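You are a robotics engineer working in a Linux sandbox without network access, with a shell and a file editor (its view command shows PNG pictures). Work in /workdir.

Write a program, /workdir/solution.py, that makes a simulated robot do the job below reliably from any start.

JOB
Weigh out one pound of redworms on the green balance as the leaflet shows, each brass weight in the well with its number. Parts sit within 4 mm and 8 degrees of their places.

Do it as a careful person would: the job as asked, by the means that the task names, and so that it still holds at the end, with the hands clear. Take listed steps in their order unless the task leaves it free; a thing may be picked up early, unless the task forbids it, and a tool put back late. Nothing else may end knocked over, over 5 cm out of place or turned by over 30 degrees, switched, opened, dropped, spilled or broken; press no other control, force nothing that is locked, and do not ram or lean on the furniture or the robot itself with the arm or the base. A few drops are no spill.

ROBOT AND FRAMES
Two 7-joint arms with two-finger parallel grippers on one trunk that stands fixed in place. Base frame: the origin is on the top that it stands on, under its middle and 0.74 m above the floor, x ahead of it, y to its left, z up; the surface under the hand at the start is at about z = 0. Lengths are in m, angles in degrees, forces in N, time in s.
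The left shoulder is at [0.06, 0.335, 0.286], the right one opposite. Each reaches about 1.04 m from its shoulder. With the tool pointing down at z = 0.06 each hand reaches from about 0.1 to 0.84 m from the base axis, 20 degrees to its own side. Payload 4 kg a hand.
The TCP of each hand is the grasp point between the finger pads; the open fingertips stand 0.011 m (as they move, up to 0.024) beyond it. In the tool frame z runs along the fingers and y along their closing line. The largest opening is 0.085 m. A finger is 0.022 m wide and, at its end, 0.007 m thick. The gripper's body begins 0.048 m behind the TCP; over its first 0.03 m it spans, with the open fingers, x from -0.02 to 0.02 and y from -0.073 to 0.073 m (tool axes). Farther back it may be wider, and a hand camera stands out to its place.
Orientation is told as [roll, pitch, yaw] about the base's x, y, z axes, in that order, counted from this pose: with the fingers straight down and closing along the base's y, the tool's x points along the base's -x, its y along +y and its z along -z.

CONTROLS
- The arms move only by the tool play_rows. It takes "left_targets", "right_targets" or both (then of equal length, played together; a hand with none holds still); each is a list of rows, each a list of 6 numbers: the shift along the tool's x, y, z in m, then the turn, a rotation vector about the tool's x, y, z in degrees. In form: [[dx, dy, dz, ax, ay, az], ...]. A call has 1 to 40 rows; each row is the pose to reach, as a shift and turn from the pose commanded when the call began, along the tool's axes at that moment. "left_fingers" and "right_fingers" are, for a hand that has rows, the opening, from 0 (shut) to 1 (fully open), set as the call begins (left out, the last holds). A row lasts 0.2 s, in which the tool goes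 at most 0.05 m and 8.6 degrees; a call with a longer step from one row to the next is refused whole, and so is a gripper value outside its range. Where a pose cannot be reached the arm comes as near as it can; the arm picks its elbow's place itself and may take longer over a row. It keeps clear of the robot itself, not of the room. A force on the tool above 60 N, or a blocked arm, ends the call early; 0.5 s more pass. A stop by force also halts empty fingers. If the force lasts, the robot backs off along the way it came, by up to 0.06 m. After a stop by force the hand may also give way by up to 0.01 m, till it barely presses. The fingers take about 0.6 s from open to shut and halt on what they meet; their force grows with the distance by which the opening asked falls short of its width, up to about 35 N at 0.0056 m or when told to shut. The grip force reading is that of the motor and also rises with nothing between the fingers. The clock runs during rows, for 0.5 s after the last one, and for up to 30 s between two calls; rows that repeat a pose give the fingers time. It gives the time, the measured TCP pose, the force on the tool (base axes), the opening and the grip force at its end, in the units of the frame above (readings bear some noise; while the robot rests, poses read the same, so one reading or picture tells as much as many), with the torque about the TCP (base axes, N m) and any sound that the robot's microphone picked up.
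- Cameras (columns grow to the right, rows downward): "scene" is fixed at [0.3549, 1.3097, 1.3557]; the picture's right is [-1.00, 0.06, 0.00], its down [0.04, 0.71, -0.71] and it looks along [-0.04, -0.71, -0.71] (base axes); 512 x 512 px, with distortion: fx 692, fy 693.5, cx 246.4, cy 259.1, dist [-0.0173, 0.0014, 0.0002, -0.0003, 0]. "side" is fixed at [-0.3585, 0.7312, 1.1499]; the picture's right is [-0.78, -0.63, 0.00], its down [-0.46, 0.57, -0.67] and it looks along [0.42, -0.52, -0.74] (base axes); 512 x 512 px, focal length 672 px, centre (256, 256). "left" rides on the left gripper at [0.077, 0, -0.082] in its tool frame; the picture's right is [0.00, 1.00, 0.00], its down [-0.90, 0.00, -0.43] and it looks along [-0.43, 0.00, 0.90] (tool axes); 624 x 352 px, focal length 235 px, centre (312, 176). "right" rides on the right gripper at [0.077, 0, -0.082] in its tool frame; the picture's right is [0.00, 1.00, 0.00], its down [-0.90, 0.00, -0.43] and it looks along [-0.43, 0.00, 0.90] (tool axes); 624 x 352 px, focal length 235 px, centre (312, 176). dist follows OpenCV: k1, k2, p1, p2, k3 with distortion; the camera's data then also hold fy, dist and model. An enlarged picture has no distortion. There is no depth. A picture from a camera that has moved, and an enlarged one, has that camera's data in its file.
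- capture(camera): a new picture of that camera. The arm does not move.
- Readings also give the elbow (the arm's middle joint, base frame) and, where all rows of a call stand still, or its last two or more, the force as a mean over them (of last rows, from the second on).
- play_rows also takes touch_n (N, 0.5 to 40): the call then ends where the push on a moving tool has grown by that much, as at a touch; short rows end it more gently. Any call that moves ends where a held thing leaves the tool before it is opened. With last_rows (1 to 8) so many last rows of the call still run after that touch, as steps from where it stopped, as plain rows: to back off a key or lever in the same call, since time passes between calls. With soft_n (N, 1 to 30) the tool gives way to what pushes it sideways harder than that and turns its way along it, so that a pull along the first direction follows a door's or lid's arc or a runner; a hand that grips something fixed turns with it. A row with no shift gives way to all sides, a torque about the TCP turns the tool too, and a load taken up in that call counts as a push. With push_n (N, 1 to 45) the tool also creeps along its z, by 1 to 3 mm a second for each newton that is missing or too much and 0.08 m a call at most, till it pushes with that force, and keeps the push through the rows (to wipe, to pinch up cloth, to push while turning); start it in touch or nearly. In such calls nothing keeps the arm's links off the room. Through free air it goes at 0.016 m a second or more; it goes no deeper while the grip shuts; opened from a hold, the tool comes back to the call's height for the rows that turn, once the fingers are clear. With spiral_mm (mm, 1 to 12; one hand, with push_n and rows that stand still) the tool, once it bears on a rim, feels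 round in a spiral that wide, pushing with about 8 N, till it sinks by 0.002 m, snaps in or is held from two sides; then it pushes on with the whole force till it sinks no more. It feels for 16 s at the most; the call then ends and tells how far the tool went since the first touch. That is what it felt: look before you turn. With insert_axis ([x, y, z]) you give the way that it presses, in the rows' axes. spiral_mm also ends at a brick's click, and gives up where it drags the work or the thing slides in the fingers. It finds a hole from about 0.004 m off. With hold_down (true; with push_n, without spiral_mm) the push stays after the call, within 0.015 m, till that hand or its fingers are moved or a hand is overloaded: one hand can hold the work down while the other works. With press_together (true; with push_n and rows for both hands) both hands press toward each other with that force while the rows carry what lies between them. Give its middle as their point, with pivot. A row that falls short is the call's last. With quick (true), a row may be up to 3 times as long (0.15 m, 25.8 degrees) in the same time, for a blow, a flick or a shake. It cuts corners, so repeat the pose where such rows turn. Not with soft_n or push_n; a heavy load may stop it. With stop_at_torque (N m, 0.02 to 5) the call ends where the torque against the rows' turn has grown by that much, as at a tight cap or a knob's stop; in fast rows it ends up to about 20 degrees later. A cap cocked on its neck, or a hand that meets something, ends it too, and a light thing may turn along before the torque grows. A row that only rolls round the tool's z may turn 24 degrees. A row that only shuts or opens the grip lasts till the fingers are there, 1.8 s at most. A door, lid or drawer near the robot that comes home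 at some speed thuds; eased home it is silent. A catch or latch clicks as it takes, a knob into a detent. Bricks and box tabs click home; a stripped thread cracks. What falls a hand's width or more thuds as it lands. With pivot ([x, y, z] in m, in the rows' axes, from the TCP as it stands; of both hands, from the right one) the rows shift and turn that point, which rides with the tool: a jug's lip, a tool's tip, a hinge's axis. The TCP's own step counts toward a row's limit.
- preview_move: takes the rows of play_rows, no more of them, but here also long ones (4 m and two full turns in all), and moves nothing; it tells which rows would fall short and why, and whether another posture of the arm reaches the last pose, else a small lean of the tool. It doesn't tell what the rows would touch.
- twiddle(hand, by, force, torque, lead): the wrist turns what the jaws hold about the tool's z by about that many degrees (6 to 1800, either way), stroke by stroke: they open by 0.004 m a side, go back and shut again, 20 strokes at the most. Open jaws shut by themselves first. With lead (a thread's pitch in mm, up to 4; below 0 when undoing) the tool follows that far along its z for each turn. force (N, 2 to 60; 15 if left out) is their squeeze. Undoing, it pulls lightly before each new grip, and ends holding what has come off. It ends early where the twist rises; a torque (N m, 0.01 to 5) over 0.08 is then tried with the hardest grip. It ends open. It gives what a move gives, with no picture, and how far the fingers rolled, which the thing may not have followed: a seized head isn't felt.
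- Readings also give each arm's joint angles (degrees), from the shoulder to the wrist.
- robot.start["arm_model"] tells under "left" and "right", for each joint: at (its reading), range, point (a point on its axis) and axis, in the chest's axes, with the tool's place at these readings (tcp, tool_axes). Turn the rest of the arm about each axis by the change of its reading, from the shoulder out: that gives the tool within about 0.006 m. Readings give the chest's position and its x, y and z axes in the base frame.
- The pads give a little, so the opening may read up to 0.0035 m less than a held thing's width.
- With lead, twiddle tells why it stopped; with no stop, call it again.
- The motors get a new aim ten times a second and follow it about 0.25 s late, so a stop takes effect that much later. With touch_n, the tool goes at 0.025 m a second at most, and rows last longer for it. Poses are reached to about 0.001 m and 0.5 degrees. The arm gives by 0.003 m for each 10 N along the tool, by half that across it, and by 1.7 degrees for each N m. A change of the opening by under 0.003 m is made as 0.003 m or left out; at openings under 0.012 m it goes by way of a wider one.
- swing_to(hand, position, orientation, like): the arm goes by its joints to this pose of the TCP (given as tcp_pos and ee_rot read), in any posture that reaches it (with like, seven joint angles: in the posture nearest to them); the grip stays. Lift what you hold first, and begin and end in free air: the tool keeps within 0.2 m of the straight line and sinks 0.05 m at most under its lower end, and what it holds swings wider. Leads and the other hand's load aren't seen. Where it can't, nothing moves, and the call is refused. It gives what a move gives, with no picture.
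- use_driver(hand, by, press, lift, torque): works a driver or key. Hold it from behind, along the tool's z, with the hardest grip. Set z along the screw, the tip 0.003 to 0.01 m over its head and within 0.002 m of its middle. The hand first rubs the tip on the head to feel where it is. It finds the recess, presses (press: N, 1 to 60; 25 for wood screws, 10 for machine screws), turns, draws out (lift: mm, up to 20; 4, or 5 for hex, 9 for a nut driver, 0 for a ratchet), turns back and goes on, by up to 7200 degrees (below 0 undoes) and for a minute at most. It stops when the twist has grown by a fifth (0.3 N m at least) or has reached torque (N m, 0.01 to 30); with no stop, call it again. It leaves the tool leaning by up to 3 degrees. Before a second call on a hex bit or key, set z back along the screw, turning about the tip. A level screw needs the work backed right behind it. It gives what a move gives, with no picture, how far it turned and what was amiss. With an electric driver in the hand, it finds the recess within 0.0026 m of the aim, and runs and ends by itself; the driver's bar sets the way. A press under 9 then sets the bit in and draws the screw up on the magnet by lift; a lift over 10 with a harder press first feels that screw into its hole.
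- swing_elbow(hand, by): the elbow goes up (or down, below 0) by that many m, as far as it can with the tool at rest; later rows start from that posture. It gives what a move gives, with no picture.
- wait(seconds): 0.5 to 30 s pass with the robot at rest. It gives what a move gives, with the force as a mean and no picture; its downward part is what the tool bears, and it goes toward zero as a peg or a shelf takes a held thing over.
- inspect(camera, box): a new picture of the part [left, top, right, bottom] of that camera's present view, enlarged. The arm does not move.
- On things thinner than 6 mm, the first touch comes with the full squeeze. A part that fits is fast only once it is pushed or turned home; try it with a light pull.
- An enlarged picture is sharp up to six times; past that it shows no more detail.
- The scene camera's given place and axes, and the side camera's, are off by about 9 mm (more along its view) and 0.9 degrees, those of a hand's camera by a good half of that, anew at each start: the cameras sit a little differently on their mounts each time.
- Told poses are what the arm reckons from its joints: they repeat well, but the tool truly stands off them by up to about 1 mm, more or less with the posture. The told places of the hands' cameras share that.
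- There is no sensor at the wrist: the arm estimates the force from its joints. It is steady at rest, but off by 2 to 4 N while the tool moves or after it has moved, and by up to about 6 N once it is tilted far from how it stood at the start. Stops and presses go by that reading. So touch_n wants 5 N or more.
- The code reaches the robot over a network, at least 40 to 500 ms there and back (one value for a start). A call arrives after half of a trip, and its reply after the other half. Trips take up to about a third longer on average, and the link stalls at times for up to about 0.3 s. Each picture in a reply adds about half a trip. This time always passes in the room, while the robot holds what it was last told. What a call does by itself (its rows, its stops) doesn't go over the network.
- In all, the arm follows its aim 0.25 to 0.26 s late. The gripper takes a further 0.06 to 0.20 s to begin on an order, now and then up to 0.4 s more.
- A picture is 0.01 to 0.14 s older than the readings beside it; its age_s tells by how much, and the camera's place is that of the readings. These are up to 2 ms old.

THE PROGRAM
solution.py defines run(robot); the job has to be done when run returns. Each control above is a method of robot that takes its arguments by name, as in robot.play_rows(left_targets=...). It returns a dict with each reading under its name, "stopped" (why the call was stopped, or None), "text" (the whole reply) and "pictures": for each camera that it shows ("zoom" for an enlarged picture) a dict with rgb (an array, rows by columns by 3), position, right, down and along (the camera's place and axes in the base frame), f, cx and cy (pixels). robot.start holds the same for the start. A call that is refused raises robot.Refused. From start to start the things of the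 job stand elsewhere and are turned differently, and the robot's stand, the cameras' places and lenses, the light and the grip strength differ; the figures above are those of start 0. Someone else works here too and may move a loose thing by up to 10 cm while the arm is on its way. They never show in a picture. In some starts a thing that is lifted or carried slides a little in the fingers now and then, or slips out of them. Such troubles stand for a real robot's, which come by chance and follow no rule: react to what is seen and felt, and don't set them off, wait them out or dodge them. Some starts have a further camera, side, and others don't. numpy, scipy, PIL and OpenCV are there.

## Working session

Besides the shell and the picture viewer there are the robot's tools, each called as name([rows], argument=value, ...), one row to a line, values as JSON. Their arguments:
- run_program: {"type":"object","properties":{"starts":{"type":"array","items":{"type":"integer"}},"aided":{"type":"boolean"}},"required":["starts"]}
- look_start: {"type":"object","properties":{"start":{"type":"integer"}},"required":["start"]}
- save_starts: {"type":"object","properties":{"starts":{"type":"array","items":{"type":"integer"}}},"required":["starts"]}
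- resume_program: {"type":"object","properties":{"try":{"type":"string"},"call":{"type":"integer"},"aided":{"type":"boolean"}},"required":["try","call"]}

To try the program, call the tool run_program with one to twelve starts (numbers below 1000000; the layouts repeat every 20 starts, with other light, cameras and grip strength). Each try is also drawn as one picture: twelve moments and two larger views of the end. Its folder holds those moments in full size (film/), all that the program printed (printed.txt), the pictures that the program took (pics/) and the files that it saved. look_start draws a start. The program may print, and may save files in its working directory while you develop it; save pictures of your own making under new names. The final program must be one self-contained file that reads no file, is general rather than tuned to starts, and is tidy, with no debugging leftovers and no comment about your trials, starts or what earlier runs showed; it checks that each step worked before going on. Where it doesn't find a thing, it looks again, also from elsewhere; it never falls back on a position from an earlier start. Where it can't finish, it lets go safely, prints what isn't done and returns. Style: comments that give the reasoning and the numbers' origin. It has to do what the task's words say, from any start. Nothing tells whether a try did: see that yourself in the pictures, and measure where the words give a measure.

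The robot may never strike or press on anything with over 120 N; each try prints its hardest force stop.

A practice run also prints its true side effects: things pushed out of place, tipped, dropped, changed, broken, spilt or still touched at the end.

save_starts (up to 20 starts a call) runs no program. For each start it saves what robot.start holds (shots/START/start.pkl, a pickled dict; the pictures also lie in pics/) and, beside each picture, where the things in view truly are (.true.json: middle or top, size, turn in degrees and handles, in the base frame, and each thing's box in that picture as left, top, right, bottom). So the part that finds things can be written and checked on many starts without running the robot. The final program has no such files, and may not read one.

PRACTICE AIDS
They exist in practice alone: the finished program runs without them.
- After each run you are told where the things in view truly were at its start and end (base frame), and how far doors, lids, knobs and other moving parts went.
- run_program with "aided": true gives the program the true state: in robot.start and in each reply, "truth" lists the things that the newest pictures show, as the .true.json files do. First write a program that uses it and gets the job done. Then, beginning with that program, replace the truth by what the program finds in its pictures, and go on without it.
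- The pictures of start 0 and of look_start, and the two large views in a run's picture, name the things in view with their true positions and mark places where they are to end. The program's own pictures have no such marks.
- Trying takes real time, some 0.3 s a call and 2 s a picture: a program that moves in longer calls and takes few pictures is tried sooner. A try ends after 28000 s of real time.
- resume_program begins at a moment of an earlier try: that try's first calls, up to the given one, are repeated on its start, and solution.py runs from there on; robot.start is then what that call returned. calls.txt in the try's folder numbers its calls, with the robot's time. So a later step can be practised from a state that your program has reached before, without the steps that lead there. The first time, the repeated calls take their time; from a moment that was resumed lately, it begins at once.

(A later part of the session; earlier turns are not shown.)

```bash
cd /workdir; cat src/30_camera.py src/40_kinematics.py src/45_room.py
```

```text
# ----------------------------------------------------------------------------
# Pictures
# ----------------------------------------------------------------------------
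def camera_pose(picture):
    pose = rigid(picture["position"])
    pose[:3, :3] = Rotation.from_matrix(np.c_[picture["right"], picture["down"], picture["along"]]).as_matrix()
    return pose


def ramp(value, low, high):
    return np.clip((value - low) / (high - low), 0, 1)


def sample(image, uv):
    """The image's values at pixel places; zero outside it."""
    flat = np.asarray(uv, np.float32).reshape(-1, 2)
    padded = np.resize(flat, (len(flat) // 1000 + 1, 1000, 2))  # remap wants a map of modest sides
    values = cv2.remap(image, padded, None, cv2.INTER_LINEAR).reshape(-1, *image.shape[2:])
    return values[:len(flat)].reshape(*np.shape(uv)[:-1], *image.shape[2:])


def chroma(rgb):
    """log(red / green), log(green / blue) and the green level. The 4 keeps grain in the dark down."""
    r, g, b = cv2.split(cv2.GaussianBlur(rgb, (0, 0), 0.7) + 4)
    return np.log(r / g), np.log(g / b), g


class Camera:
    """A hand's camera: where it is said to sit on the tool, how far that is off, and its colour cast."""
    # The mounts are off by "a good half" of 9 mm and 0.9 degrees, more along the view.
    DOUBT = np.r_[0.004, 0.004, 0.009, np.radians([0.4, 0.4, 0.4])]

    def __init__(self, start, hand):
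        picture = start["pictures"][hand]
        self.told = inv(tool_pose(start, hand)) @ camera_pose(picture)
        self.f, self.centre = picture["f"], np.array([picture["cx"], picture["cy"]])
        self.size = np.array(picture["rgb"].shape[1::-1])
        self.error = np.eye(4)
        self.cast = (0.0, 0.0)

    @property
    def mount(self):
        return self.told @ self.error

    def balance_white(self, views):
        """The bench is grey and fills more of the pictures than anything else does."""
        u, v, g = (np.concatenate([c[::3, ::3].ravel() for c in channel])
                   for channel in zip(*(chroma(view.rgb) for view in views)))
        pale = (g > 70) & (g < 215) & (u + v < 0.45)
        count, us, vs = np.histogram2d(u[pale], v[pale], 70, [[-0.3, 0.4], [-0.3, 0.4]])
        i, j = np.unravel_index(cv2.GaussianBlur(count, (0, 0), 1.5).argmax(), count.shape)
        self.cast = (float(us[i]) + 0.005, float(vs[j]) + 0.005)


class View:
    """A picture with the pose from which it was taken."""
    # The tool stands off its told pose by up to 1 mm, differently in each posture.
    DOUBT = np.r_[0.0004, 0.0004, 0.0004, np.radians([0.07, 0.07, 0.07])]

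    def __init__(self, camera, picture, width):
        self.camera, self.rgb = camera, picture["rgb"].astype(np.float32)
        self.f, self.centre = picture["f"], np.array([picture["cx"], picture["cy"]]) - 0.5
        self.size = np.array(self.rgb.shape[1::-1])
        self.told, self.error = camera_pose(picture), np.eye(4)
        self.tool = self.told @ inv(camera.told)
        self.fingers = [placed(solid, self.tool) for solid in finger_solids(width)]
        self.colour, self.outline = lru_cache(self.colour), lru_cache(self.outline)

    @property
    def pose(self):
        return self.told @ self.camera.error @ self.error

    @property
    def eye(self):
        return self.pose[:3, 3]

    def project(self, points):
        """Pixel places. What lies behind the camera lands far outside the picture."""
        seen = carry(inv(self.pose), points)
        return np.clip(seen[..., :2] / np.maximum(seen[..., 2:], 1e-4) * self.f + self.centre, -2e4, 2e4)

    def inside(self, uv, margin=0):
        return ((uv >= margin) & (uv <= self.size - 1 - margin)).all(-1)

    def scale(self, point):
        """Pixels to the metre at that point."""
        return self.f / max(carry(inv(self.pose), point)[2], 0.02)

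    def colour(self, name):
        """How much each pixel looks like that stuff, from 0 to 1.

        Against the grey bench, in (u, v) of chroma(): the boards lie at (0.14, 0.23), brass
        from (0, 0.4) to (0.5, 2), worms from (0.4, 0) to (1.2, 0.5), the balance at (-0.4, 0.25).
        """
        u, v, g = chroma(self.rgb)
        u, v = u - self.camera.cast[0], v - self.camera.cast[1]
        if name == "brass":
            return ramp(v - u, 0.25, 0.45) * ramp(u + (g / 400) ** 2, 0.04, 0.12)
        if name == "red":
            return ramp(u - v, 0.12, 0.3) * ramp(u, 0.15, 0.3) * ramp(g * np.exp(u), 20, 35)
        if name == "green":
            return ramp(-u, 0.15, 0.3) * ramp(-u - v, -0.2, -0.05)
        wood = ramp(u + v, 0.15, 0.25) * ramp(-np.abs(v - u - 0.12), -0.3, -0.2) * ramp(g, 40, 70)
        if name == "wood":
            return wood
        # Black and white are told by their level against the pale surfaces round about.
        pale = ramp(g, 50, 80) * ramp(-np.abs(v - u), -0.3, -0.2)
        small = cv2.resize(np.dstack([g * pale, pale]), None, fx=0.125, fy=0.125, interpolation=cv2.INTER_AREA)
        small = cv2.GaussianBlur(small, (0, 0), 8)
        level = g / cv2.resize(small[..., 0] / (small[..., 1] + 1e-6) + 1, tuple(self.size))
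        grey = ramp(-np.hypot(u, v), -0.3, -0.18)
        return grey * ramp(-level, -0.7, -0.5) if name == "black" else grey * (1 - wood) * ramp(level, 0.95, 1.15)

    def outline(self, shape, pose, gaudy):
        """The pixels that a shape covers (None: the fingers), with 2 mm to spare. pose comes as bytes, to be cached."""
        step = 4
        j, i = np.meshgrid(*(np.arange(step / 2 - 0.5, n, step) for n in self.size))
        rays = unit(np.dstack([(np.dstack([j, i]) - self.centre) / self.f, np.ones(i.shape)])) @ self.pose[:3, :3].T
        mask, solids = np.ones(i.shape, bool), self.fingers
        if shape:
            pose = np.frombuffer(pose).reshape(4, 4)
            mask = np.linalg.norm(np.cross(rays, carry(pose, shape.middle) - self.eye), axis=2) < shape.radius + 0.01
            solids = [placed(solid, pose) for solid in (shape.gaudy if gaudy else shape.solids)]
        mask[mask] = hidden(solids, self.eye, self.eye + 2 * rays[mask], -0.002)
        return mask

    def free(self, known, gaudy=True):
        """1 where the picture shows neither the fingers nor a known thing (or its gaudy parts), else 0."""
        masks = [self.outline(None, None, False)] + [self.outline(t.shape, t.pose.tobytes(), gaudy) for t in known]
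        return cv2.resize(1 - np.any(masks, 0).astype(np.float32), tuple(self.size))


# ----------------------------------------------------------------------------
# Kinematics, from robot.start["arm_model"]
# ----------------------------------------------------------------------------
HANDS = ("left", "right")
# The tool's axes at orientation [0, 0, 0]: fingers down, closing along y.
FINGERS_DOWN = np.diag([-1.0, 1.0, -1.0, 1.0])


def tool_pose(reply, hand):
    pose = np.eye(4)
    pose[:3, :3] = Rotation.from_euler("xyz", reply[hand + "_ee_rot"], degrees=True).as_matrix()
    pose[:3, 3] = reply[hand + "_tcp_pos"]
    return pose @ FINGERS_DOWN


def turns(axis, radians):
    """Rotation matrices about one axis for an array of angles."""
    k = np.cross(np.eye(3), axis)
    radians = radians[:, None, None]
    return np.eye(3) + np.sin(radians) * k + (1 - np.cos(radians)) * (k @ k)


class Chain:
    """One arm. Postures are rows of seven angles in degrees."""

    def __init__(self, start, hand):
        model = start["arm_model"][hand]
        chest = rigid(start["chest position"])
        chest[:3, :3] = np.array(start["chest axes"]).T
        self.at = np.array(model["at"])
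        self.range = np.array(model["range"])
        self.points = carry(chest, model["point"])
        self.axes = unit(np.array(model["axis"]) @ chest[:3, :3].T)
        self.tool = rigid(carry(chest, model["tcp"]))
        self.tool[:3, :3] = Rotation.from_matrix(
            chest[:3, :3] @ np.array(model["tool_axes"]).T).as_matrix()
        # With all joints at zero the arm stands straight up, its axes along
        # z, y, z, y, z, y, z: that gives the lengths and signs for solve().
        tool, points, axes = (a[0] for a in self.forward(np.zeros((1, 7))))
        self.signs = np.sign(axes.sum(1))
        self.straight = tool[:3, :3]
        self.shoulder = np.r_[points[0, :2], points[1, 2]]
        self.upper, self.fore = points[3, 2] - points[1, 2], points[5, 2] - points[3, 2]
        self.hand = tool[2, 3] - points[5, 2]

    def forward(self, q):
        """For each posture: the tool's pose, and each joint's point and axis."""
        n = len(q)
        r, p = np.tile(np.eye(3), (n, 1, 1)), np.zeros((n, 3))
        points, axes = np.empty((n, 7, 3)), np.empty((n, 7, 3))
        for j in range(7):
            points[:, j], axes[:, j] = r @ self.points[j] + p, r @ self.axes[j]
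            r = r @ turns(self.axes[j], np.radians(q[:, j] - self.at[j]))
            p = points[:, j] - r @ self.points[j]
        tool = np.tile(np.eye(4), (n, 1, 1))
        tool[:, :3, :3], tool[:, :3, 3] = r @ self.tool[:3, :3], r @ self.tool[:3, 3] + p
        return tool, points, axes

    def pose(self, q):
        return self.forward(np.array([q], float))[0][0]

    def follow(self, q, poses, steps=4):
        """The postures nearest to q that reach the poses, and which of them do."""
        q = np.array(q, float)
        for step in range(steps + 1):
            tool, points, axes = self.forward(q)
            off = poses[:, :3, :3] @ tool[:, :3, :3].transpose(0, 2, 1)
            miss = np.c_[poses[:, :3, 3] - tool[:, :3, 3],
                         0.3 * Rotation.from_matrix(off).as_rotvec()]
            if step == steps:
                return q, np.linalg.norm(miss, axis=1) < 0.001
            jac = np.concatenate([np.cross(axes, tool[:, None, :3, 3] - points), 0.3 * axes], 2)
            gram = jac.transpose(0, 2, 1) @ jac + 1e-5 * np.eye(6)
            q += np.degrees(np.clip(jac @ np.linalg.solve(gram, miss[..., None]), -0.3, 0.3)[..., 0])

    def slack(self, q):
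        """Degrees left to the nearest joint limit."""
        return np.minimum(q - self.range[:, 0], self.range[:, 1] - q).min(-1)

    def solve(self, poses, swivels=(0, -25, 25, -50, 50)):
        """Postures for the poses, and the index of the pose that each one reaches.

        The third joint is set to each swivel (0 keeps the elbow up); shoulder,
        elbow and wrist then follow as for ball joints, and follow() takes up
        the centimetre by which the real links are set off sideways.
        """
        index = np.repeat(np.arange(len(poses)), len(swivels))
        poses = poses[index]
        t3 = np.radians(np.tile(swivels, len(poses) // len(swivels)))
        w = poses[:, :3, 3] - self.hand * poses[:, :3, 2] - self.shoulder
        cos4 = ((w ** 2).sum(1) - self.upper ** 2 - self.fore ** 2) / (2 * self.upper * self.fore)
        t4 = np.arccos(np.clip(cos4, -1, 1))
        bent = self.fore * np.sin(t4)
        out = np.sqrt(np.maximum((w[:, :2] ** 2).sum(1) - (bent * np.sin(t3)) ** 2, 0))
        t1 = np.arctan2(w[:, 1], w[:, 0]) - np.arctan2(bent * np.sin(t3), out)
        t2 = np.arctan2(out, w[:, 2]) - np.arctan2(bent * np.cos(t3), self.upper + self.fore * np.cos(t4))
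        arm = turns(Z, t1) @ turns(Y, t2) @ turns(Z, t3) @ turns(Y, t4)
        m = arm.transpose(0, 2, 1) @ poses[:, :3, :3] @ self.straight.T
        # Of the wrist's two solutions, the one that stays clear of the fifth joint's limits.
        side = np.where(m[:, 0, 2] > -0.7 * np.hypot(m[:, 0, 2], m[:, 1, 2]), 1, -1)
        t5 = np.arctan2(side * m[:, 1, 2], side * m[:, 0, 2])
        t6 = side * np.arccos(np.clip(m[:, 2, 2], -1, 1))
        t7 = np.arctan2(side * m[:, 2, 1], -side * m[:, 2, 0])
        q = (np.degrees(np.c_[t1, t2, t3, t4, t5, t6, t7]) * self.signs + 180) % 360 - 180
        near = (np.abs(cos4) < 1) & (self.slack(q) > -5)
        if not near.any():
            return np.zeros((0, 7)), np.zeros(0, int)
        q, reached = self.follow(q[near], poses[near], 3)
        good = reached & (self.slack(q) > 0)
        return q[good], index[near][good]


# ----------------------------------------------------------------------------
# Clearance: the arm and hand as balls, everything else as convex solids
# ----------------------------------------------------------------------------
FULL_OPENING = 0.085
PAD_HALF, PAD_LENGTH, PAD_THICK = 0.011, 0.0375, 0.0075
AMPLE = 0.03  # more clearance than this counts for no more


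def fingertip(width):
    """How far the tips stand beyond the TCP: they ride on links 57.5 mm long."""
    return np.sqrt(0.0575 ** 2 - (width / 2 - 0.0057) ** 2) - 0.033


def knuckles(width):
    """(y, z) of a finger's inner and outer pin, and of the pins that their links hang from."""
    a, tip = width / 2, fingertip(width)
    return np.array([[a + 0.008, tip - 0.0445], [a + 0.026, tip - 0.051],
                     [0.013, -0.0775], [0.062, -0.062 - 0.3 * width]])


@lru_cache(maxsize=None)
def hand_balls(width):
    """Rows of (x, y, z, radius) in the tool frame that cover the hand at this opening."""
    a, tip = width / 2, fingertip(width)
    inner, outer, inner_top, outer_top = knuckles(width)
    r = PAD_THICK / 2
    finger = [(x, a + 0.0105, tip - 0.011 - 0.006 * k, 0.0035) for x in (-0.004, 0.004) for k in range(6)]
    finger += [(x, a + r, tip - r - 0.005 * k, r)
               for x in np.linspace(r - PAD_HALF, PAD_HALF - r, 4) for k in range(7)]
    finger += [(x, y, tip, 0) for x in (-PAD_HALF, 0, PAD_HALF) for y in (a, a + PAD_THICK)]
    finger += [(x, *p, 0.007) for x in (-0.008, 0.008) for p in np.linspace(inner, outer, 3)]
    finger += [(x, *p, 0.007) for x in (-0.013, 0.013) for p in np.linspace(inner, inner_top, 6)[1:]]
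    finger += [(x, *p, 0.009) for x in (-0.011, 0.011) for p in np.linspace(outer, outer_top, 4)[1:]]
    finger += [(0, 0.01, -0.063, 0.016), (0, 0.028, -0.085, 0.018), (0.052, 0.03, -0.15, 0.028)]
    # The body, the camera with its bracket, and the small box opposite.
    body = [(0, 0, z, 0.048) for z in (-0.138, -0.175, -0.215, -0.255)]
    body += [(0.082, 0, -0.099, 0.026), (0.05, 0, -0.115, 0.018), (0.052, 0, -0.15, 0.028),
             (-0.04, 0, -0.094, 0.023)]
    finger = np.array(finger)
    return np.r_[finger, finger * [1, -1, 1, 1], body]


def finger_solids(width):
    """What of the fingers stands in their own camera's view, in the tool frame."""
    a, tip = width / 2, fingertip(width)
    spans = [(PAD_HALF, a, a + PAD_THICK, tip - PAD_LENGTH, tip),
             (0.008, a + PAD_THICK, a + 0.014, tip - 0.04, tip - 0.006),
             (0.016, a + 0.001, a + 0.034, -0.06, tip - 0.037), (0.02, 0, 0.073, -0.09, -0.046)]
    return [box((-hx, hx), sorted((s * y0, s * y1)), (z0, z1))
            for hx, y0, y1, z0, z1 in spans for s in (-1, 1)]


def link_balls(points):
    """Balls along the upper arm and forearm, for each posture's joint points."""
    shoulder, elbow, wrist = points[:, 1, None], points[:, 3, None], points[:, 5, None]
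    t = np.linspace(0.2, 1, 5)[None, :, None]
    centres = np.concatenate([shoulder + t * (elbow - shoulder), elbow + t * (wrist - elbow)], 1)
    return centres, np.array([0.06, 0.055, 0.055, 0.06, 0.075, 0.06, 0.05, 0.05, 0.055, 0.065])


def spread(poses, balls):
    """The balls' centres at each of the poses."""
    return balls[:, :3] @ poses[:, :3, :3].transpose(0, 2, 1) + poses[:, None, :3, 3]


class Room:
    """All that the arms must not run into."""
    # The bench is 1.4 m wide and stands in a corner, under a shelf, with the leaflet at its
    # back, in the middle. These bounds are counted from the leaflet, with 2 cm to spare.
    RIGHT_WALL, LEFT_END, BACK_WALL, SHELF_FRONT, SHELF_UNDER = -0.68, 0.68, 0.09, -0.16, 0.68
    COLUMN, SELF_MARGIN = 0.046, 0.010  # an arm's foot, and how far the robot keeps off itself

    def __init__(self, shoulders):
        self.things = []
        # Hands travel above this height, so that a thing that is not where it is believed to be
        # comes to no harm: first above the balance's dial, once that is found above the cups.
        self.travel = 0.14
        self.columns = [cone(0, self.COLUMN, s[2], self.COLUMN, s[0], s[1]) for s in shoulders]
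        self.shoulders = np.array(shoulders)
        # The camera mast between the arms: foot, clamp, and a pole that leans back.
        pole = placed(cone(0, 0.025, 0.9, 0.025, sides=8), rigid(0.1 * Z) @ spin(Y, -14))
        self.mast = [cone(0, 0.048, 0.08, 0.048), box((-0.12, 0.078), (-0.032, 0.032), (0.06, 0.115)), pole]
        self.set_bounds(None)

    def set_bounds(self, leaflet):
        """Until the leaflet is seen, only the space close in front of the arms counts as free."""
        if leaflet is None:
            self.x_max, self.y_min, self.y_max, shelf = 0.7, -0.46, 0.75, 0.46
            self.span = (-0.5, 0.6)
            unseen = [placed(LEAFLET.solids[0], rigid((0.61, y, 0))) for y in (-0.2, 0.1, 0.4)]
        else:
            x, y = leaflet.pose[:2, 3]
            self.x_max, shelf = x + self.BACK_WALL, x + self.SHELF_FRONT
            self.y_min, self.y_max, unseen = y + self.RIGHT_WALL, y + self.LEFT_END, []
            self.span = (self.y_min, self.y_max)
        far = (-2, 2)
        self.walls = unseen + [box((self.x_max, 2), far, far), box(far, (-2, self.y_min), far),
                               box(far, (self.y_max, 2), (-2, 0.3)), box((shelf, 2), far, (self.SHELF_UNDER, 2))]

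    def gap(self, centres, radii, skip=(), columns=True, floor=0.0):
        """The least clearance of each row of balls."""
        gaps = np.minimum(centres[..., 2] - radii - floor, AMPLE)
        # Each row's bounding ball spares the test against what is far off.
        middles = centres.mean(1)
        reach = (np.linalg.norm(centres - middles[:, None], axis=2) + radii).max(1) + AMPLE
        solids = [(solid, 0) for solid in self.walls + self.mast]
        solids += [(solid, self.SELF_MARGIN) for solid in self.columns if columns]
        for solid, margin in solids:
            rows = np.flatnonzero(distance(solid, middles) < reach + margin)
            gaps[rows] = np.minimum(gaps[rows], distance(solid, centres[rows]) - radii - margin)
        for thing in self.things:
            if thing in skip:
                continue
            rows = np.flatnonzero(np.linalg.norm(middles - thing.middle, axis=1) < reach + thing.shape.radius)
            i, j = np.nonzero(np.linalg.norm(centres[rows] - thing.middle, axis=2)
                              < thing.shape.radius + radii + AMPLE)
            i = rows[i]
            for solid in thing.solids if len(i) else ():
                gaps[i, j] = np.minimum(gaps[i, j], distance(solid, centres[i, j]) - radii[j])
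        return gaps.min(1)

    def blockers(self, skip=()):
        """The solids that can hide a thing from a camera."""
        return self.columns + self.mast + [s for t in self.things if t not in skip for s in t.solids]
```

```bash
cd /workdir; cat src/50_arm.py src/55_look.py
```

```text
# ----------------------------------------------------------------------------
# An arm: its state, its clearance and its moves
# ----------------------------------------------------------------------------
class Setback(Exception):
    """A move or step did not go as planned. doubted: things that may not be where they were believed to be."""

    def __init__(self, reason, *doubted):
        super().__init__(reason)
        self.doubted = doubted


class NoWay(Setback):
    """A move was not begun, for want of a free way."""


class Arm:
    TRANSIT = 0.02  # clearance asked of a swing, whose way is known less well than that of rows

    def __init__(self, robot, name, chain, room):
        self.robot, self.name, self.chain, self.room = robot, name, chain, room
        self.camera, self.other = Camera(robot.start, name), None
        self.lag = np.eye(4)  # from the pose that the last picture told to the one that was asked
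        self.held, self.grip = None, None  # the thing in the fingers, and its pose in the tool frame
        self.read(robot.start)

    def read(self, reply, aim=None):
        """Readings bear noise of about 0.4 mm, so a pose that was reached is kept as it was asked."""
        self.q = np.array(reply[self.name + "_joint angles"])
        self.width = reply[self.name + "_width"]
        self.force = np.array(reply[self.name + "_contact_force"])
        self.pose = tool_pose(reply, self.name)
        miss = twist(inv(aim) @ self.pose) if aim is not None else np.ones(6)
        reached = not reply["stopped"] and np.linalg.norm(miss[:3]) < 0.004 and np.linalg.norm(miss[3:]) < 0.03
        if reached:
            self.pose = aim
        if self.held:
            self.held.pose = self.pose @ self.grip
            if self.width < 0.004:  # the thinnest part of anything is a weight's neck, 9 mm
                lost, self.held = self.held, None
                raise Setback(f"the {lost.shape.name} slipped out of the fingers", lost)
        return reached

    def look(self, thing=None, spare=0.0):
        """A picture from the hand's camera, enlarged to the thing and that much round it."""
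        picture = None
        if thing:
            seen = carry(inv(self.pose @ self.camera.mount), thing.shell)
            depth = np.maximum(seen[:, 2:], 0.02)
            uv, margin = seen[:, :2] / depth * self.camera.f + self.camera.centre, spare * self.camera.f / depth
            corners = np.clip([(uv - margin).min(0), (uv + margin).max(0)], 0, self.camera.size).astype(int)
            part = (corners[1] - corners[0]) / self.camera.size
            if part.min() > 0.02 and part.max() < 0.9:
                picture = self.robot.inspect(camera=self.name, box=corners.ravel().tolist())["pictures"]["zoom"]
        view = View(self.camera, picture or self.robot.capture(camera=self.name)["pictures"][self.name], self.width)
        self.lag = inv(view.tool) @ self.pose
        return view

    # -- clearance ------------------------------------------------------------
    def balls(self):
        balls = hand_balls(round(self.width, 3))
        if self.held:
            balls = np.r_[balls, np.c_[carry(self.grip, self.held.shape.shell), np.zeros(len(self.held.shape.shell))]]
        return balls

    def hand_gap(self, poses, balls, skip=(), floor=0.0):
        return self.room.gap(spread(poses, balls), balls[:, 3], [self.held, *skip], floor=floor)

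    def body(self, q, balls):
        """Centres and radii of the large balls of hand and arm."""
        tool, points, _ = self.chain.forward(q)
        links, radii = link_balls(points)
        large = np.r_[balls[balls[:, 3] > 0.02], [[0, 0, -0.035, 0.08]]]
        return np.concatenate([links, spread(tool, large)], 1), np.r_[radii, large[:, 3]]

    def arm_gap(self, q, balls):
        """Clearance of the links from the room, and of links and hand from the rest of the robot."""
        mine, radii = self.body(q, balls)
        gap = self.room.gap(mine[:, :10], radii[:10], [self.held], columns=False)
        theirs, their_radii = self.other.body(self.other.q[None], self.other.balls())
        theirs = np.r_[theirs[0], self.other.chain.shoulder - [0 * Z, 0.1 * Z, 0.2 * Z]]
        their_radii = np.r_[their_radii, 0.07, 0.05, 0.05]
        apart = np.linalg.norm(mine[:, :, None] - theirs, axis=3) - radii[:, None] - their_radii
        own = np.concatenate([np.tile(self.chain.shoulder, (len(q), 1, 1)), mine[:, :3]], 1)
        folded = np.linalg.norm(mine[:, 9:, None] - own[:, None], axis=3) - radii[9:, None] - 0.06
        return np.minimum(gap, np.minimum(apart.min((1, 2)), folded.min((1, 2))) - Room.SELF_MARGIN)

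    def gap(self, q, floor=0.0):
        balls = self.balls()
        return np.minimum(self.hand_gap(self.chain.forward(q)[0], balls, floor=floor), self.arm_gap(q, balls))

    def effort(self, q, start=None):
        """A cost for reaching postures: travel, a swivelled elbow, a straight wrist, near limits."""
        travel = np.abs(q - (self.q if start is None else start)) @ [1, 1, 0.7, 0.7, 0.5, 0.5, 0.4]
        return (travel / 400 + np.abs(q[:, 2]) / 150 + np.maximum(25 - np.abs(q[:, 5]), 0) / 25
                + np.maximum(12 - self.chain.slack(q), 0) / 12)

    # -- ways through free air ------------------------------------------------
    def clear_between(self, a, b, need, floor=0.0):
        q = np.linspace(a, b, 2 + int(np.abs(b - a).max() / 1.5))
        return self.gap(q[::6], floor).min() >= need and self.gap(q, floor).min() >= need

    def raised(self, q, height):
        """The postures that lift the tool from q, leaning it upright on the way if need be."""
        pose = self.chain.pose(q)
        outward = unit((pose[:3, 3] - self.chain.shoulder) * [1, 1, 0])
        for away in (0, 0.5, 1):
            up, reached = self.chain.follow([q], (rigid(height * (Z + away * outward)) @ pose)[None], 6)
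            if reached[0] and self.chain.slack(up)[0] > 1:
                return up[0]
        return q

    def route(self, goal):
        """Postures to swing through to the goal: straight if free, else over the top, else round."""
        start = self.q
        needs = np.clip(self.gap(np.array([start, goal])), -0.002, self.TRANSIT) - 0.001
        # If an end is in a narrow place, the way to it may be as narrow, but only if no wider one is found.
        for need in dict.fromkeys([self.TRANSIT - 0.001, max(needs.min(), 0.002)]):
            for h0, h1 in ((0, 0), (0.05, 0), (0, 0.05), (0.06, 0.06), (0.12, 0.04), (0.04, 0.12),
                           (0.12, 0.12), (0.2, 0.1), (0.1, 0.2), (0.2, 0.2)):
                a = self.raised(start, h0) if h0 else start
                b = self.raised(goal, h1) if h1 else goal
                if (self.clear_between(a, b, need, self.room.travel + self.TRANSIT - need)
                        and self.clear_between(start, a, needs[0]) and self.clear_between(b, goal, needs[1])):
                    return [a, b, goal]
        return self.detour(start, goal, needs)

    def detour(self, start, goal, needs):
        """Grows a tree of free swings from each end, through random postures, until they meet."""
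        rng = np.random.default_rng(0)
        trees = [[[start]], [[goal]]]
        low, high = np.minimum(start, goal) - 35, np.maximum(start, goal) + 35
        for turn in range(400):
            side = turn % 2
            aim = np.clip(rng.uniform(low, high), *(self.chain.range + [3, -3]).T)
            way = min(trees[side], key=lambda w: np.abs(w[-1] - aim).sum())
            aim = way[-1] + (aim - way[-1]) * rng.uniform(0.15, 0.7)
            if self.gap(aim[None], self.room.travel)[0] < self.TRANSIT or not self.clear_between(way[-1], aim, needs[side]):
                continue
            trees[side].append(way + [aim])
            back = min(trees[1 - side], key=lambda w: np.abs(w[-1] - aim).sum())
            if self.clear_between(aim, back[-1], needs[1 - side]):
                way = way + [aim] + back[::-1]
                return (way[::-1] if side else way)[1:]
        raise NoWay(f"no free way for the {self.name} arm")

    def escape(self, need):
        """If the clearance is less than need, makes a short straight move along which it only grows."""
        now = self.gap(self.q[None])[0]
        if now >= need:
            return
        best, goal, lengths = now, None, np.linspace(0.01, 0.15, 15)
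        # Back along the fingers is the way they came; another must be clearly better to be taken.
        for way in [-self.pose[:3, 2], *unit(np.array([w for w in product((-1, 0, 1), repeat=3) if any(w)]))]:
            poses = np.array([rigid(length * way) @ self.pose for length in lengths])
            q, reached = self.chain.follow(np.tile(self.q, (len(poses), 1)), poses, 8)
            gaps = self.gap(q)
            growing = gaps > np.maximum.accumulate(np.r_[now, gaps[:-1]]) - 0.001
            merit = np.where(np.cumprod(growing & reached & (self.chain.slack(q) > 0)),
                             np.minimum(gaps, self.TRANSIT + 0.005) - 0.02 * lengths, -1)
            if merit.max() > best + 0.002:
                best, goal = merit.max(), poses[merit.argmax()]
        if goal is not None:
            self.move([goal], step=0.008)

    def go(self, goal, pose=None):
        """Swings to a posture; pose is the exact one that it stands for."""
        self.escape(0.002)
        way = self.route(goal)
        for i, q in enumerate(way):
            # Swings of at most 70 degrees stay near the straight line, as swing_to demands.
            # The last joint only spins the tool.
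            span = np.abs(q - self.q) * [1, 1, 1, 1, 1, 1, 0.4]
            last = i == len(way) - 1
            if not last and (np.abs(q - self.q).max() < 1 or np.array_equal(q, goal)):
                continue
            stops = np.linspace(self.q, q, 2 + int(span.max() / 70))[1:]
            for k, stop in enumerate(stops):
                exact = last and pose is not None and k == len(stops) - 1
                self.swing(stop, pose if exact else self.chain.pose(stop))

    def visit(self, poses):
        """Goes to the easiest of the poses that is free. Tells whether there was one."""
        q, index = self.chain.solve(np.array(poses))
        free = np.flatnonzero(self.gap(q) > 0.01) if len(q) else index
        for i in free[np.argsort(self.effort(q[free]) + index[free])[:3]]:
            with suppress(NoWay):
                self.go(q[i], poses[index[i]])
                return True
        return False

    def park(self):
        """Out of the other arm's way: to its own side, as far as the wall allows, and well above the bench."""
        side = np.sign(self.chain.shoulder[1])
        spot = np.array([0.3, max(0.55 * side, self.room.y_min + 0.14), 0.34])
        if np.linalg.norm(self.pose[:3, 3] - spot) > 0.01:
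            if not self.visit([rigid(spot) @ spin(Z, side * yaw) @ FINGERS_DOWN for yaw in (170, 130, 90)]):
                raise NoWay(f"no room to park the {self.name} arm")

    def swing(self, q, pose):
        turn = Rotation.from_matrix((pose @ FINGERS_DOWN)[:3, :3]).as_euler("xyz", degrees=True)
        try:
            reply = self.robot.swing_to(hand=self.name, position=pose[:3, 3].tolist(),
                                        orientation=turn.tolist(), like=q.tolist())
        except self.robot.Refused:
            between = np.linspace(self.q, q, 3 + int(np.abs(q - self.q).max() / 10))[1:-1]
            if not self.move([*self.chain.forward(between)[0], pose], step=0.03):
                raise Setback(f"the {self.name} arm could not swing there")
            return
        if not self.read(reply, pose):
            raise Setback(f"the {self.name} arm stopped on its way: {reply['stopped']}")

    # -- straight moves -------------------------------------------------------
    def rows(self, poses, step):
        rows, at = [], self.pose
        for pose in poses:
            change = twist(inv(at) @ pose)
            n = int(max(np.linalg.norm(change[:3]) / step, np.degrees(np.linalg.norm(change[3:])) / 6)) + 1
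            rows += [twist(inv(self.pose) @ blend(at, pose, k / n)) for k in range(1, n + 1)]
            at = pose
        return [[*row[:3].tolist(), *np.degrees(row[3:]).tolist()] for row in rows]

    def move(self, poses, step=0.012, **options):
        """Straight lines through the poses, step metres a row. Tells whether it got there."""
        rows = self.rows(poses, step)
        if len(rows) > 40:
            half = len(poses) // 2
            first = poses[:half] if half else [blend(self.pose, poses[0], 0.5)]
            return self.move(first, step, **options) and self.move(poses[half:], step, **options)
        return self.read(self.robot.play_rows(**{self.name + "_targets": rows}, **options), poses[-1])

    def set_fingers(self, width):
        """Five rows at rest give the fingers their 0.6 s and the delay before they begin."""
        reply = self.robot.play_rows(**{self.name + "_targets": [[0] * 6] * 5,
                                        self.name + "_fingers": float(np.clip(width / FULL_OPENING, 0, 1))})
        self.read(reply, self.pose)

    def open(self):
        """Opens the fingers wide, out of the camera's view, after rising as far as that takes."""
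        if self.width < FULL_OPENING - 0.005:
            for up in (0, 0.03, 0.06, 0.1):
                pose = shifted(self.pose, 0, up)
                if self.hand_gap(pose[None], hand_balls(FULL_OPENING))[0] > 0.005:
                    break
            if up:
                self.move([pose])
            self.set_fingers(FULL_OPENING)


# ----------------------------------------------------------------------------
# Where to look from
# ----------------------------------------------------------------------------
def survey_poses(side, turn):
    """Poses from which a hand's camera sees its half of the bench from all round. Each turn gives others."""
    stations = [(0.37, 0.30, -15, 0), (0.35, 0, 90, 10), (0.36, 0.12, 140, 0), (0.33, 0.35, 180, 0), (0.33, 0.55, 150, 10)]
    aside = 0.05 * np.sign(turn) * np.array([np.cos(2 * turn), np.sin(2 * turn), 0])
    return [rigid(aside + [x, side * y, 0.32]) @ spin(Z, side * (yaw + 50 * turn)) @ spin(Y, pitch) @ FINGERS_DOWN
            for x, y, yaw, pitch in stations]


def viewpoints(arm, thing, slant, unlike, farther=0.0):
    """Postures from which the arm's camera sees the thing well, the best first.

    slant: the wanted angle of the line of sight from the vertical. unlike: camera poses to differ from.
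    """
    mount, poses, cost = arm.camera.mount, [], []
    ranges = 0.21 + 0.9 * thing.shape.radius + farther + np.array([0, 0.04, 0.08])
    for yaw, pitch, roll in product(range(0, 360, 15), (-30, -15, 0, 15, 30), (-25, 0, 25)):
        tool = spin(Z, yaw) @ spin(Y, pitch) @ spin(X, roll) @ FINGERS_DOWN
        camera = tool @ mount
        sight = camera[:3, :3] @ unit(Z - 0.15 * Y)  # a little above the picture's centre, clear of the fingers
        off = abs(angle(sight, -Z) - slant)
        if off < 25:
            alike = sum(max(0, 1 - np.linalg.norm(twist(inv(c) @ camera)[3:]) / 1.6)
                        + max(0, 1 - angle(sight, thing.middle - c[:3, 3]) / 50) for c in unlike)
            for k, reach in enumerate(ranges):
                poses.append(rigid(thing.middle - reach * sight - camera[:3, 3]) @ tool)
                cost.append(off / 25 + 0.2 * k + abs(roll) / 100 + abs(pitch) / 150 + 1.5 * alike)
    poses, cost = np.array(poses), np.array(cost)
    q, index = arm.chain.solve(poses, (0, -30, 30))
    cost = cost[index] + arm.effort(q)
    blockers, own = arm.room.blockers([thing]), finger_solids(arm.width)
    shell = thing.shell[::max(1, len(thing.shape.shell) // 40)] + 0.003 * Z  # a little up, off what it stands on
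    found = []
    for batch in np.array_split(np.argsort(cost), len(cost) // 40 + 1):
        if len(batch) == 0 or (found and cost[batch[0]] > min(c for c, _ in found)):
            break
        for i in batch[arm.gap(q[batch], arm.room.travel) >= Arm.TRANSIT]:
            tool = poses[index[i]]
            lost = hidden(blockers, (tool @ mount)[:3, 3], shell)
            lost |= hidden(own, mount[:3, 3], carry(inv(tool), shell), -0.003)
            seen = carry(inv(tool @ mount), shell)
            lost |= (np.abs(seen[:, :2]) / seen[:, 2:] * arm.camera.f > 0.47 * arm.camera.size).any(1)
            found.append((cost[i] + 5 * lost.mean(), i))
    return [q[i] for _, i in sorted(found)[:4]]
```

```bash
cd /workdir; cat src/60_fit.py src/65_search.py
```

```text
# ----------------------------------------------------------------------------
# Fitting a shape's edges to pictures
# ----------------------------------------------------------------------------
# A shape that is truly there shows 0.65 to 0.95 of its edges; chance matches give about 0.4.
FOUND, SURE = 0.5, 0.78


def doubt(across, up, lean, turn, frame=np.eye(4)):
    """How far a pose may be off: the matrix that takes six unit errors to a twist in the thing's frame.

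    across, up: metres along x and y, and along z. lean, turn: degrees about these. across and lean
    may be pairs. The axes are those of frame, which is told in the thing's.
    """
    spans = np.r_[np.broadcast_to(across, 2), up, np.radians(np.r_[np.broadcast_to(lean, 2), turn])] + 1e-5
    r = frame[:3, :3]
    return np.block([[r, np.cross(np.eye(3), frame[:3, 3]) @ r], [0 * r, r]]) * spans


def visible_edges(thing, view, blockers):
    """The thing's edge points that the view can show, in the thing's frame."""
    eye = carry(inv(thing.pose), view.eye)
    edges = thing.shape.edges(eye)
    points = carry(thing.pose, edges[:, :3])
    keep = view.inside(view.project(points), 4) & ~hidden(thing.shape.solids, eye, edges[:, :3], 0.0003)
    keep[keep] = ~hidden(view.fingers + blockers, view.eye, points[keep], -0.001)
    return edges[keep]


def project_edges(view, pose, edges):
    """Each edge point's pixel place, and the direction across the edge there, toward the thing's axis."""
    uv = view.project(carry(pose, edges[:, :3]))
    along = unit(view.project(carry(pose, edges[:, :3] + 1e-4 * edges[:, 3:])) - uv)
    across, inward = along[:, ::-1] * [1, -1], view.project(carry(pose, edges[:, :3] * Z)) - uv
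    return uv, across * np.where((across * inward).sum(1, keepdims=True) < 0, -1, 1)


def nearest_edges(view, thing, edges, reach):
    """Searches across each edge point for a step in colour, within about reach pixels.

    Returns the direction across, the step's offset in pixels and how sure it is, from 0 to 1.
    A change of hue counts more than one of brightness, which may be a shadow's.
    """
    uv, across = project_edges(view, thing.pose, edges)
    # Worms are 2 mm thick; a mean over twice that along the edge blurs them and keeps the cup.
    stride = max(1, round(0.0009 * view.scale(thing.middle))) if thing.shape.clear else 1
    n = int(2.5 * reach) + 2 + stride
    steps = np.arange(-n, n + 1)
    places = uv[:, None] + steps[:, None] * across[:, None]
    along = stride * across[:, None, ::-1] * [-1, 1]
    profile = sample(view.rgb, np.clip([places + k * along for k in (-3, -1, 1, 3)], 0, view.size - 1)).mean(0)
    change, middle = (profile[:, 2:] - profile[:, :-2]) / 2, profile[:, 1:-1] + 10
    bright = (change * unit(middle)).sum(2)
    slope = np.sqrt(bright ** 2 + 6 * np.maximum((change ** 2).sum(2) - bright ** 2, 0))
    a, b, c = slope[:, :-2], slope[:, 1:-1], slope[:, 2:]
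    offset = steps[2:-2] + np.clip(0.5 * (a - c) / np.minimum(a - 2 * b + c, -1e-6), -0.5, 0.5)
    contrast = b / (middle[:, 1:-1].mean(2) + 20)
    sure = ((b >= a) & (b > c)) * contrast ** 2 / (contrast ** 2 + 0.05 ** 2)
    if thing.shape.clear:
        # The outline of a clear wall is fainter than the worms behind it, and not red.
        # Its near rim is where the milky wall ends and the bare, redder worms begin.
        redness = np.log(middle[..., 0] / middle[..., 1]) - view.camera.cast[0]
        outline = ramp(-redness[:, :-2], -0.55, -0.35) * ramp(-redness[:, 2:], -0.75, -0.5)
        rise = cv2.filter2D(redness, -1, np.sign(np.arange(-stride - 1, stride + 2))[None] / (stride + 1),
                            borderType=cv2.BORDER_REPLICATE)
        near_rim = thing.shape.near_rim(carry(inv(thing.pose), view.eye), edges[:, :3])
        sure = sure * np.where(near_rim[:, None], 1.3 * ramp(rise[:, 1:-1], 0.06, 0.25), outline)
    best = (sure * np.exp(-0.5 * (offset / reach) ** 2)).argmax(1)
    rows = np.arange(len(uv))
    return across, offset[rows, best], sure[rows, best]


def fit(sights, doubts, reach, blockers=lambda thing: [], calibrate=False):
    """Moves things until their edges lie on those in the pictures (robust Gauss-Newton).

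    sights: pairs of a thing and a view of it. doubts: a doubt() for each thing. reach: how far off
    the edges may be at first, in metres. Each view's pose may give a little, and with calibrate
    the cameras' mounts do too. Returns the share of the visible edges that were found.
    """
    views = list(dict.fromkeys(view for _, view in sights))
    cameras = list(dict.fromkeys(view.camera for view in views)) if calibrate else []
    # With one view, its own error is left in the thing's pose, as a hand that moves on from there needs it.
    loose = views if len(views) > 1 else []
    for view in views:
        view.error = np.eye(4)
    owners = [*doubts, *loose, *cameras]
    slot = {owner: np.arange(6 * i, 6 * i + 6) for i, owner in enumerate(owners)}
    to_units = block_diag(*(np.linalg.inv(doubts[o] if o in doubts else np.diag(o.DOUBT)) for o in owners))
    stiffness = to_units.T @ to_units
    first = {thing: thing.pose for thing in doubts}
    for stage, share in enumerate((1, 1, 0.7, 0.5, 0.35, 0.25, 0.15, 0.1, 0, 0)):
        if stage in (0, 7):
            edges = [visible_edges(thing, view, blockers(thing)) for thing, view in sights]
        moved = np.concatenate([twist(inv(first[o]) @ o.pose if o in doubts else o.error) for o in owners])
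        matrix, pull, found = stiffness.copy(), -stiffness @ moved, []
        for (thing, view), points in zip(sights, edges):
            if len(points) < 6:
                continue
            scale = view.scale(thing.middle)
            # In the end edges are held to 0.25 mm, the shapes' own accuracy, or to a pixel.
            close = max(1.0, 0.00025 * scale)
            width = max(close, share * reach * scale)
            across, offset, sure = nearest_edges(view, thing, points, width)
            found += list(ramp(sure, 0.1, 0.5) * np.exp(-0.5 * (offset / close) ** 2))
            # How each offset changes with a twist of the thing, and with one of the camera.
            local = inv(view.pose) @ thing.pose
            seen = carry(local, points[:, :3])
            rate = np.c_[across, -(across * seen[:, :2]).sum(1) / seen[:, 2]] * view.f / seen[:, 2:]
            own = rate @ local[:3, :3]
            blocks = [(thing, np.c_[own, np.cross(points[:, :3], own)])]
            blocks += [(o, -np.c_[rate, np.cross(seen, rate)]) for o in (view, view.camera) if o in slot]
            index = np.concatenate([slot[o] for o, _ in blocks])
            jac = np.concatenate([block for _, block in blocks], 1)
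            # Neighbouring points share their errors, so a sight counts as 60 points at the most.
            weight = sure / (1 + (offset / width) ** 2) ** 2 / (0.4 * width) ** 2 * min(1, 60 / len(points))
            matrix[np.ix_(index, index)] += jac.T @ (jac * weight[:, None])
            pull[index] += jac.T @ (weight * offset)
        step = np.linalg.solve(matrix, pull)
        for owner in owners:
            change = rigid(*step[slot[owner]].reshape(2, 3))
            if owner in doubts:
                owner.pose = owner.pose @ change
            else:
                owner.error = owner.error @ change
    return sum(found) / max(len(found), 20)  # a handful of points proves nothing


def best_fit(guesses, views, doubts, reach, blockers):
    """Fits each guess and returns the best: (share of its edges found, thing)."""
    shares = [fit([(guess, view) for view in views], {guess: doubts}, reach, lambda _: blockers) for guess in guesses]
    return max(shares), guesses[int(np.argmax(shares))]


def refined(thing, views, doubts, blockers):
    """The best fit about the thing's pose: (share of its edges found, thing).

    Reflections and edges that run side by side can hold a fit in a wrong place, so it is begun
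    from several poses; one that ends far from the expected pose must fit that much better.
    """
    def attempt(pose, errors, slack, reach):
        start = Thing(thing.shape, pose @ rigid(*(doubts @ errors).reshape(2, 3)))
        share, fitted = best_fit([start], views, slack * doubts, reach, blockers)
        surprise = np.linalg.solve(doubts, twist(inv(thing.pose) @ fitted.pose))
        return share - 0.04 * np.log1p(surprise @ surprise / 2), share, fitted

    tries = [attempt(thing.pose, np.zeros(6), *how) for how in ((0.2, 0.001), (1, 0.003))]
    if max(share for _, share, _ in tries) < SURE:
        leans = [(0, 0, 0, r * np.cos(a + r), r * np.sin(a + r), 0) for r in (1.2, 2.4) for a in np.arange(6) * np.pi / 3]
        tries += [attempt(thing.pose, errors, 1, 0.003) for errors in [*leans, *(1.5 * np.eye(3, 6)), *(-1.5 * np.eye(3, 6))]]
    best = max(tries, key=itemgetter(0))
    nudges = np.random.default_rng(0).normal(0, 0.4, (3, 6))
    return max([best] + [attempt(best[2].pose, errors, 0.7, 0.0015) for errors in nudges], key=itemgetter(0))[1:]


# ----------------------------------------------------------------------------
# Searching pictures for things whose pose is not known
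# ----------------------------------------------------------------------------
def search_face(shape, views, frame, xs, ys, turns, known=()):
    """Slides and turns a shape's face in its own plane to where the pictures show its edges.

    frame: the shape's pose at no shift. xs, ys: the spans of shift. Returns (score, pose).
    The pictures are laid on that plane, where edges that truly lie in it coincide. An edge's
    direction is kept as a complex number with the angle doubled, so its sign does not matter.
    """
    cell = 0.002
    edges = shape.creases
    points, along = carry(inv(shape.face), edges[:, :3]), edges[:, 3:] @ shape.face[:3, :3]
    flat = np.abs(points[:, 2]) < 0.001
    points, along = points[flat, :2] @ [1, 1j], along[flat, :2] @ [1, 1j]
    n = int(np.abs(points).max() / cell) + 2
    gx, gy = (np.arange(round(a / cell) - n, round(b / cell) + n + 1) * cell for a, b in (xs, ys))
    plane = frame @ shape.face
    grid = carry(plane, np.dstack([*np.meshgrid(gx, gy), np.zeros((len(gy), len(gx)))]))
    field, tint, count = np.zeros(grid.shape[:2], complex), 0.0, np.full(grid.shape[:2], 0.5)
    for view in views:
        uv = view.project(grid)
        free = cv2.erode(sample(view.free(known, False), uv), np.ones((5, 5)))
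        if not free.any():
            continue
        flat_rgb = np.log(sample(cv2.GaussianBlur(view.rgb, (0, 0), max(0.5, view.f / 1000)), uv) + 15)
        slope = cv2.Sobel(flat_rgb, -1, 0, 1) - 1j * cv2.Sobel(flat_rgb, -1, 1, 0)
        doubled = (slope ** 2).mean(2)
        field = field + free * doubled / (np.abs(doubled) + 0.3 ** 2)
        tint, count = tint + free * sample(view.colour(shape.tint), uv), count + free
    field = cv2.GaussianBlur(np.dstack([field.real / count, field.imag / count, tint / count]), (0, 0), 1.3)
    best = (-1, frame)
    for turn in turns:
        turning = np.exp(1j * np.radians(turn))
        ij = np.round(np.c_[(points * turning).real, (points * turning).imag] / cell).astype(np.int32) + n
        doubled = (along * turning) ** 2 / len(points)
        kernel = np.zeros((2 * n + 1, 2 * n + 1, 3))
        cv2.fillConvexPoly(kernel, cv2.convexHull(ij), (0, 0, 1))
        kernel *= 0.15 / kernel.sum()  # the colour inside only tips the scale
        np.add.at(kernel, (ij[:, 1], ij[:, 0]), np.c_[doubled.real, doubled.imag, 0 * doubled.real])
        score = cv2.matchTemplate(field.astype(np.float32), kernel.astype(np.float32), cv2.TM_CCORR)
        i, j = np.unravel_index(score.argmax(), score.shape)
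        if score[i, j] > best[0]:
            best = (float(score[i, j]), plane @ rigid((gx[j + n], gy[i + n], 0)) @ spin(Z, turn) @ inv(shape.face))
    return best


def likeliest_spot(colour, views, known, allowed):
    """Where the pictures agree most on a patch of that colour: (score, point).

    allowed(points) tells where to consider. The heights cover the bench and the balance.
    """
    cell, radius = 0.004, {"brass": 0.011, "red": 0.024}[colour]
    xy = np.dstack(np.meshgrid(np.arange(-0.06, 0.74, cell), np.arange(-0.8, 0.9, cell)))
    best = (0.0, None)
    for level, z in enumerate(radius * 1.7 + np.array([0, 0.02, 0.05, 0.09])):
        grid = np.dstack([xy, np.full(xy.shape[:2], z)])
        hits, count = 0.0, 0.8
        for view in views:
            uv, free = view.project(grid), view.free(known)
            hits, count = hits + sample(view.colour(colour) * free, uv), count + sample(free, uv)
        score = cv2.GaussianBlur(hits / count, (0, 0), 0.6 * radius / cell) * (1 - 0.1 * level)
        peaks = (score == cv2.dilate(score, np.ones((5, 5)))) & (score > best[0]) & (score > 0.02)
        points, score = grid[peaks], score[peaks] * allowed(grid[peaks])
        if len(points) and score.max() > best[0]:
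            best = (float(score.max()), points[score.argmax()])
    return best


def attitudes():
    """Turns that point a thing's axis every way, about 22 degrees apart."""
    return [spin(Z, a) @ spin(Y, t) for t in (0, 20, 45, 70, 95, 120, 150, 180)
            for a in np.linspace(0, 360, int(18 * np.sin(np.radians(t))) + 1, endpoint=False)]


def search_round(shapes, views, middle, known, span):
    """Poses within span of middle whose outlines cover most of the colour, the best first.

    Returns (gain, thing) pairs; the gain is the area of colour covered less that of what is not.
    """
    cell = max(shape.radius for shape in shapes) / 20
    steps = np.arange(-span, span + cell, 1.5 * cell)
    middles = middle + np.stack(np.meshgrid(steps, steps, steps), -1).reshape(-1, 3)
    n, frames = 26, []
    for view in views:
        zoom = 1 / (cell * view.scale(middle))
        size = tuple(np.round(view.size * zoom).astype(int))
        colour = view.colour(shapes[0].colour)
        # A glint is white whatever it lies on, so it counts neither way.
        free = view.free(known) * np.maximum(colour, ramp(-view.rgb.min(2), -235, -215))
        colour, free = (cv2.resize(a, size, interpolation=cv2.INTER_AREA) for a in (colour * free, free))
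        # Each outline is slid over the picture by way of the spectra.
        padded = [cv2.getOptimalDFTSize(side + 2 * n) for side in colour.shape]
        spectra = np.fft.rfft2([colour, free], padded)
        frames.append((view, zoom, spectra, padded, (view.project(middles) + 0.5) * zoom - 0.5 + n))
    found = []
    for shape, turn in product(shapes, attitudes()):
        pose = rigid(middle) @ turn @ rigid(-shape.middle)
        gain = 0.0
        for view, zoom, spectra, padded, places in frames:
            def drawn(parts):
                kernel = np.zeros((2 * n + 1, 2 * n + 1), np.float32)
                for points in parts:
                    uv = (view.project(carry(pose, points.reshape(-1, 3))) - view.project(middle)) * zoom + n
                    cv2.fillConvexPoly(kernel, cv2.convexHull(np.round(8 * uv).astype(np.int32)), 1, shift=3)
                return cv2.blur(kernel, (3, 3)) ** 2  # takes back the half pixel that drawing adds
            reward = drawn(shape.coloured)
            cost = 0.5 * reward
            if shape.clear:
                # A cup's wall mirrors the bench when seen aslant; its top is all red, its foot grey.
                foot, top = (drawn([disc]) for disc in shape.coloured[0])
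                slant = angle(view.eye - middle, pose[:3, 2])
                top, foot = top * (slant < 75), foot * (slant > 105)
                reward, cost = reward + top - 1.5 * foot, 0.25 * (reward - foot) + 0.8 * top
            kernels = np.array([reward, -cost], np.float32)[:, ::-1, ::-1]
            gains = np.fft.irfft2((spectra * np.fft.rfft2(kernels, padded)).sum(0), padded)
            gain = gain + sample(gains, places) * cell ** 2 / len(views)
        # Nothing sinks into the bench.
        gain[middles[:, 2] - middle[2] + carry(pose, shape.shell)[:, 2].min() < -0.004] = -1
        found.append((float(gain.max()), Thing(shape, rigid(middles[gain.argmax()] - middle) @ pose)))
    return sorted(found, key=itemgetter(0), reverse=True)


def identify_round(shapes, views, middle, known, span):
    """The weight or cup near middle, fitted: (share of its edges found, thing)."""
    ranked = [thing for _, thing in search_round(shapes, views, middle, known, span)]
    # Outlines alone tell little of which end is the top, so the best is also tried the other way round.
    best = ranked[0]
    guesses = ranked[:6] + [Thing(best.shape, best.pose @ turned_about(np.eye(4), best.shape.middle, spin(X, 180)))]
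    blockers = [solid for thing in known for solid in thing.solids]
    _, best = best_fit(guesses, views, doubt(0.005, 0.005, 15, 0), 0.003, blockers)
    return refined(best, views, doubt(0.003, 0.003, 7, 0, rigid(best.shape.middle)), blockers)


def identify_flat(thing, views, blockers):
    """A tray or the balance, fitted from a rough pose: (share of its edges found, thing).

    Its outline leaves open which way round it stands, how a tray leans and how the beam tips.
    """
    shape, pose = thing.shape, thing.pose
    if isinstance(shape, Balance):
        doubts = doubt(0.006, 0.001, 0, 3)
        guesses = [Thing(s, pose @ spin(Z, turn)) for s in (BALANCE, *TIPPED) for turn in (0, 180)]
    else:
        doubts = doubt(0.006, 0.006, 5, 3)
        leans = [np.eye(4)] + [spin(Z, a) @ spin(Y, 9) @ spin(Z, -a) for a in range(0, 360, 60)]
        guesses = [Thing(shape, pose @ shape.face @ lean @ inv(shape.face)) for lean in leans]
        pose = best_fit(guesses, views, doubts, 0.006, blockers)[1].pose
        guesses = [Thing(shape, pose @ spin(Z, turn)) for turn in range(0, 360, 90 * len(shape.turns))]
    return refined(best_fit(guesses, views, doubts, 0.004, blockers)[1], views, doubts / 2, blockers)


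def calibrate(things, views, reach):
    """Fits the cameras' mounts, along with flat things that are seen from many sides."""
    def blockers(thing):
        return [solid for other in things if other is not thing and other.shape is not BOARD for solid in other.solids]

    doubts = {t: doubt(0.01, 0.004, 4, 4) if isinstance(t.shape, Tray) else doubt(0.01, 0, 0, 4) for t in things}
    sights = [(thing, view) for thing in things for view in views if view.inside(view.project(thing.shell)).any()]
    return fit(sights, doubts, reach, blockers, calibrate=True)
```

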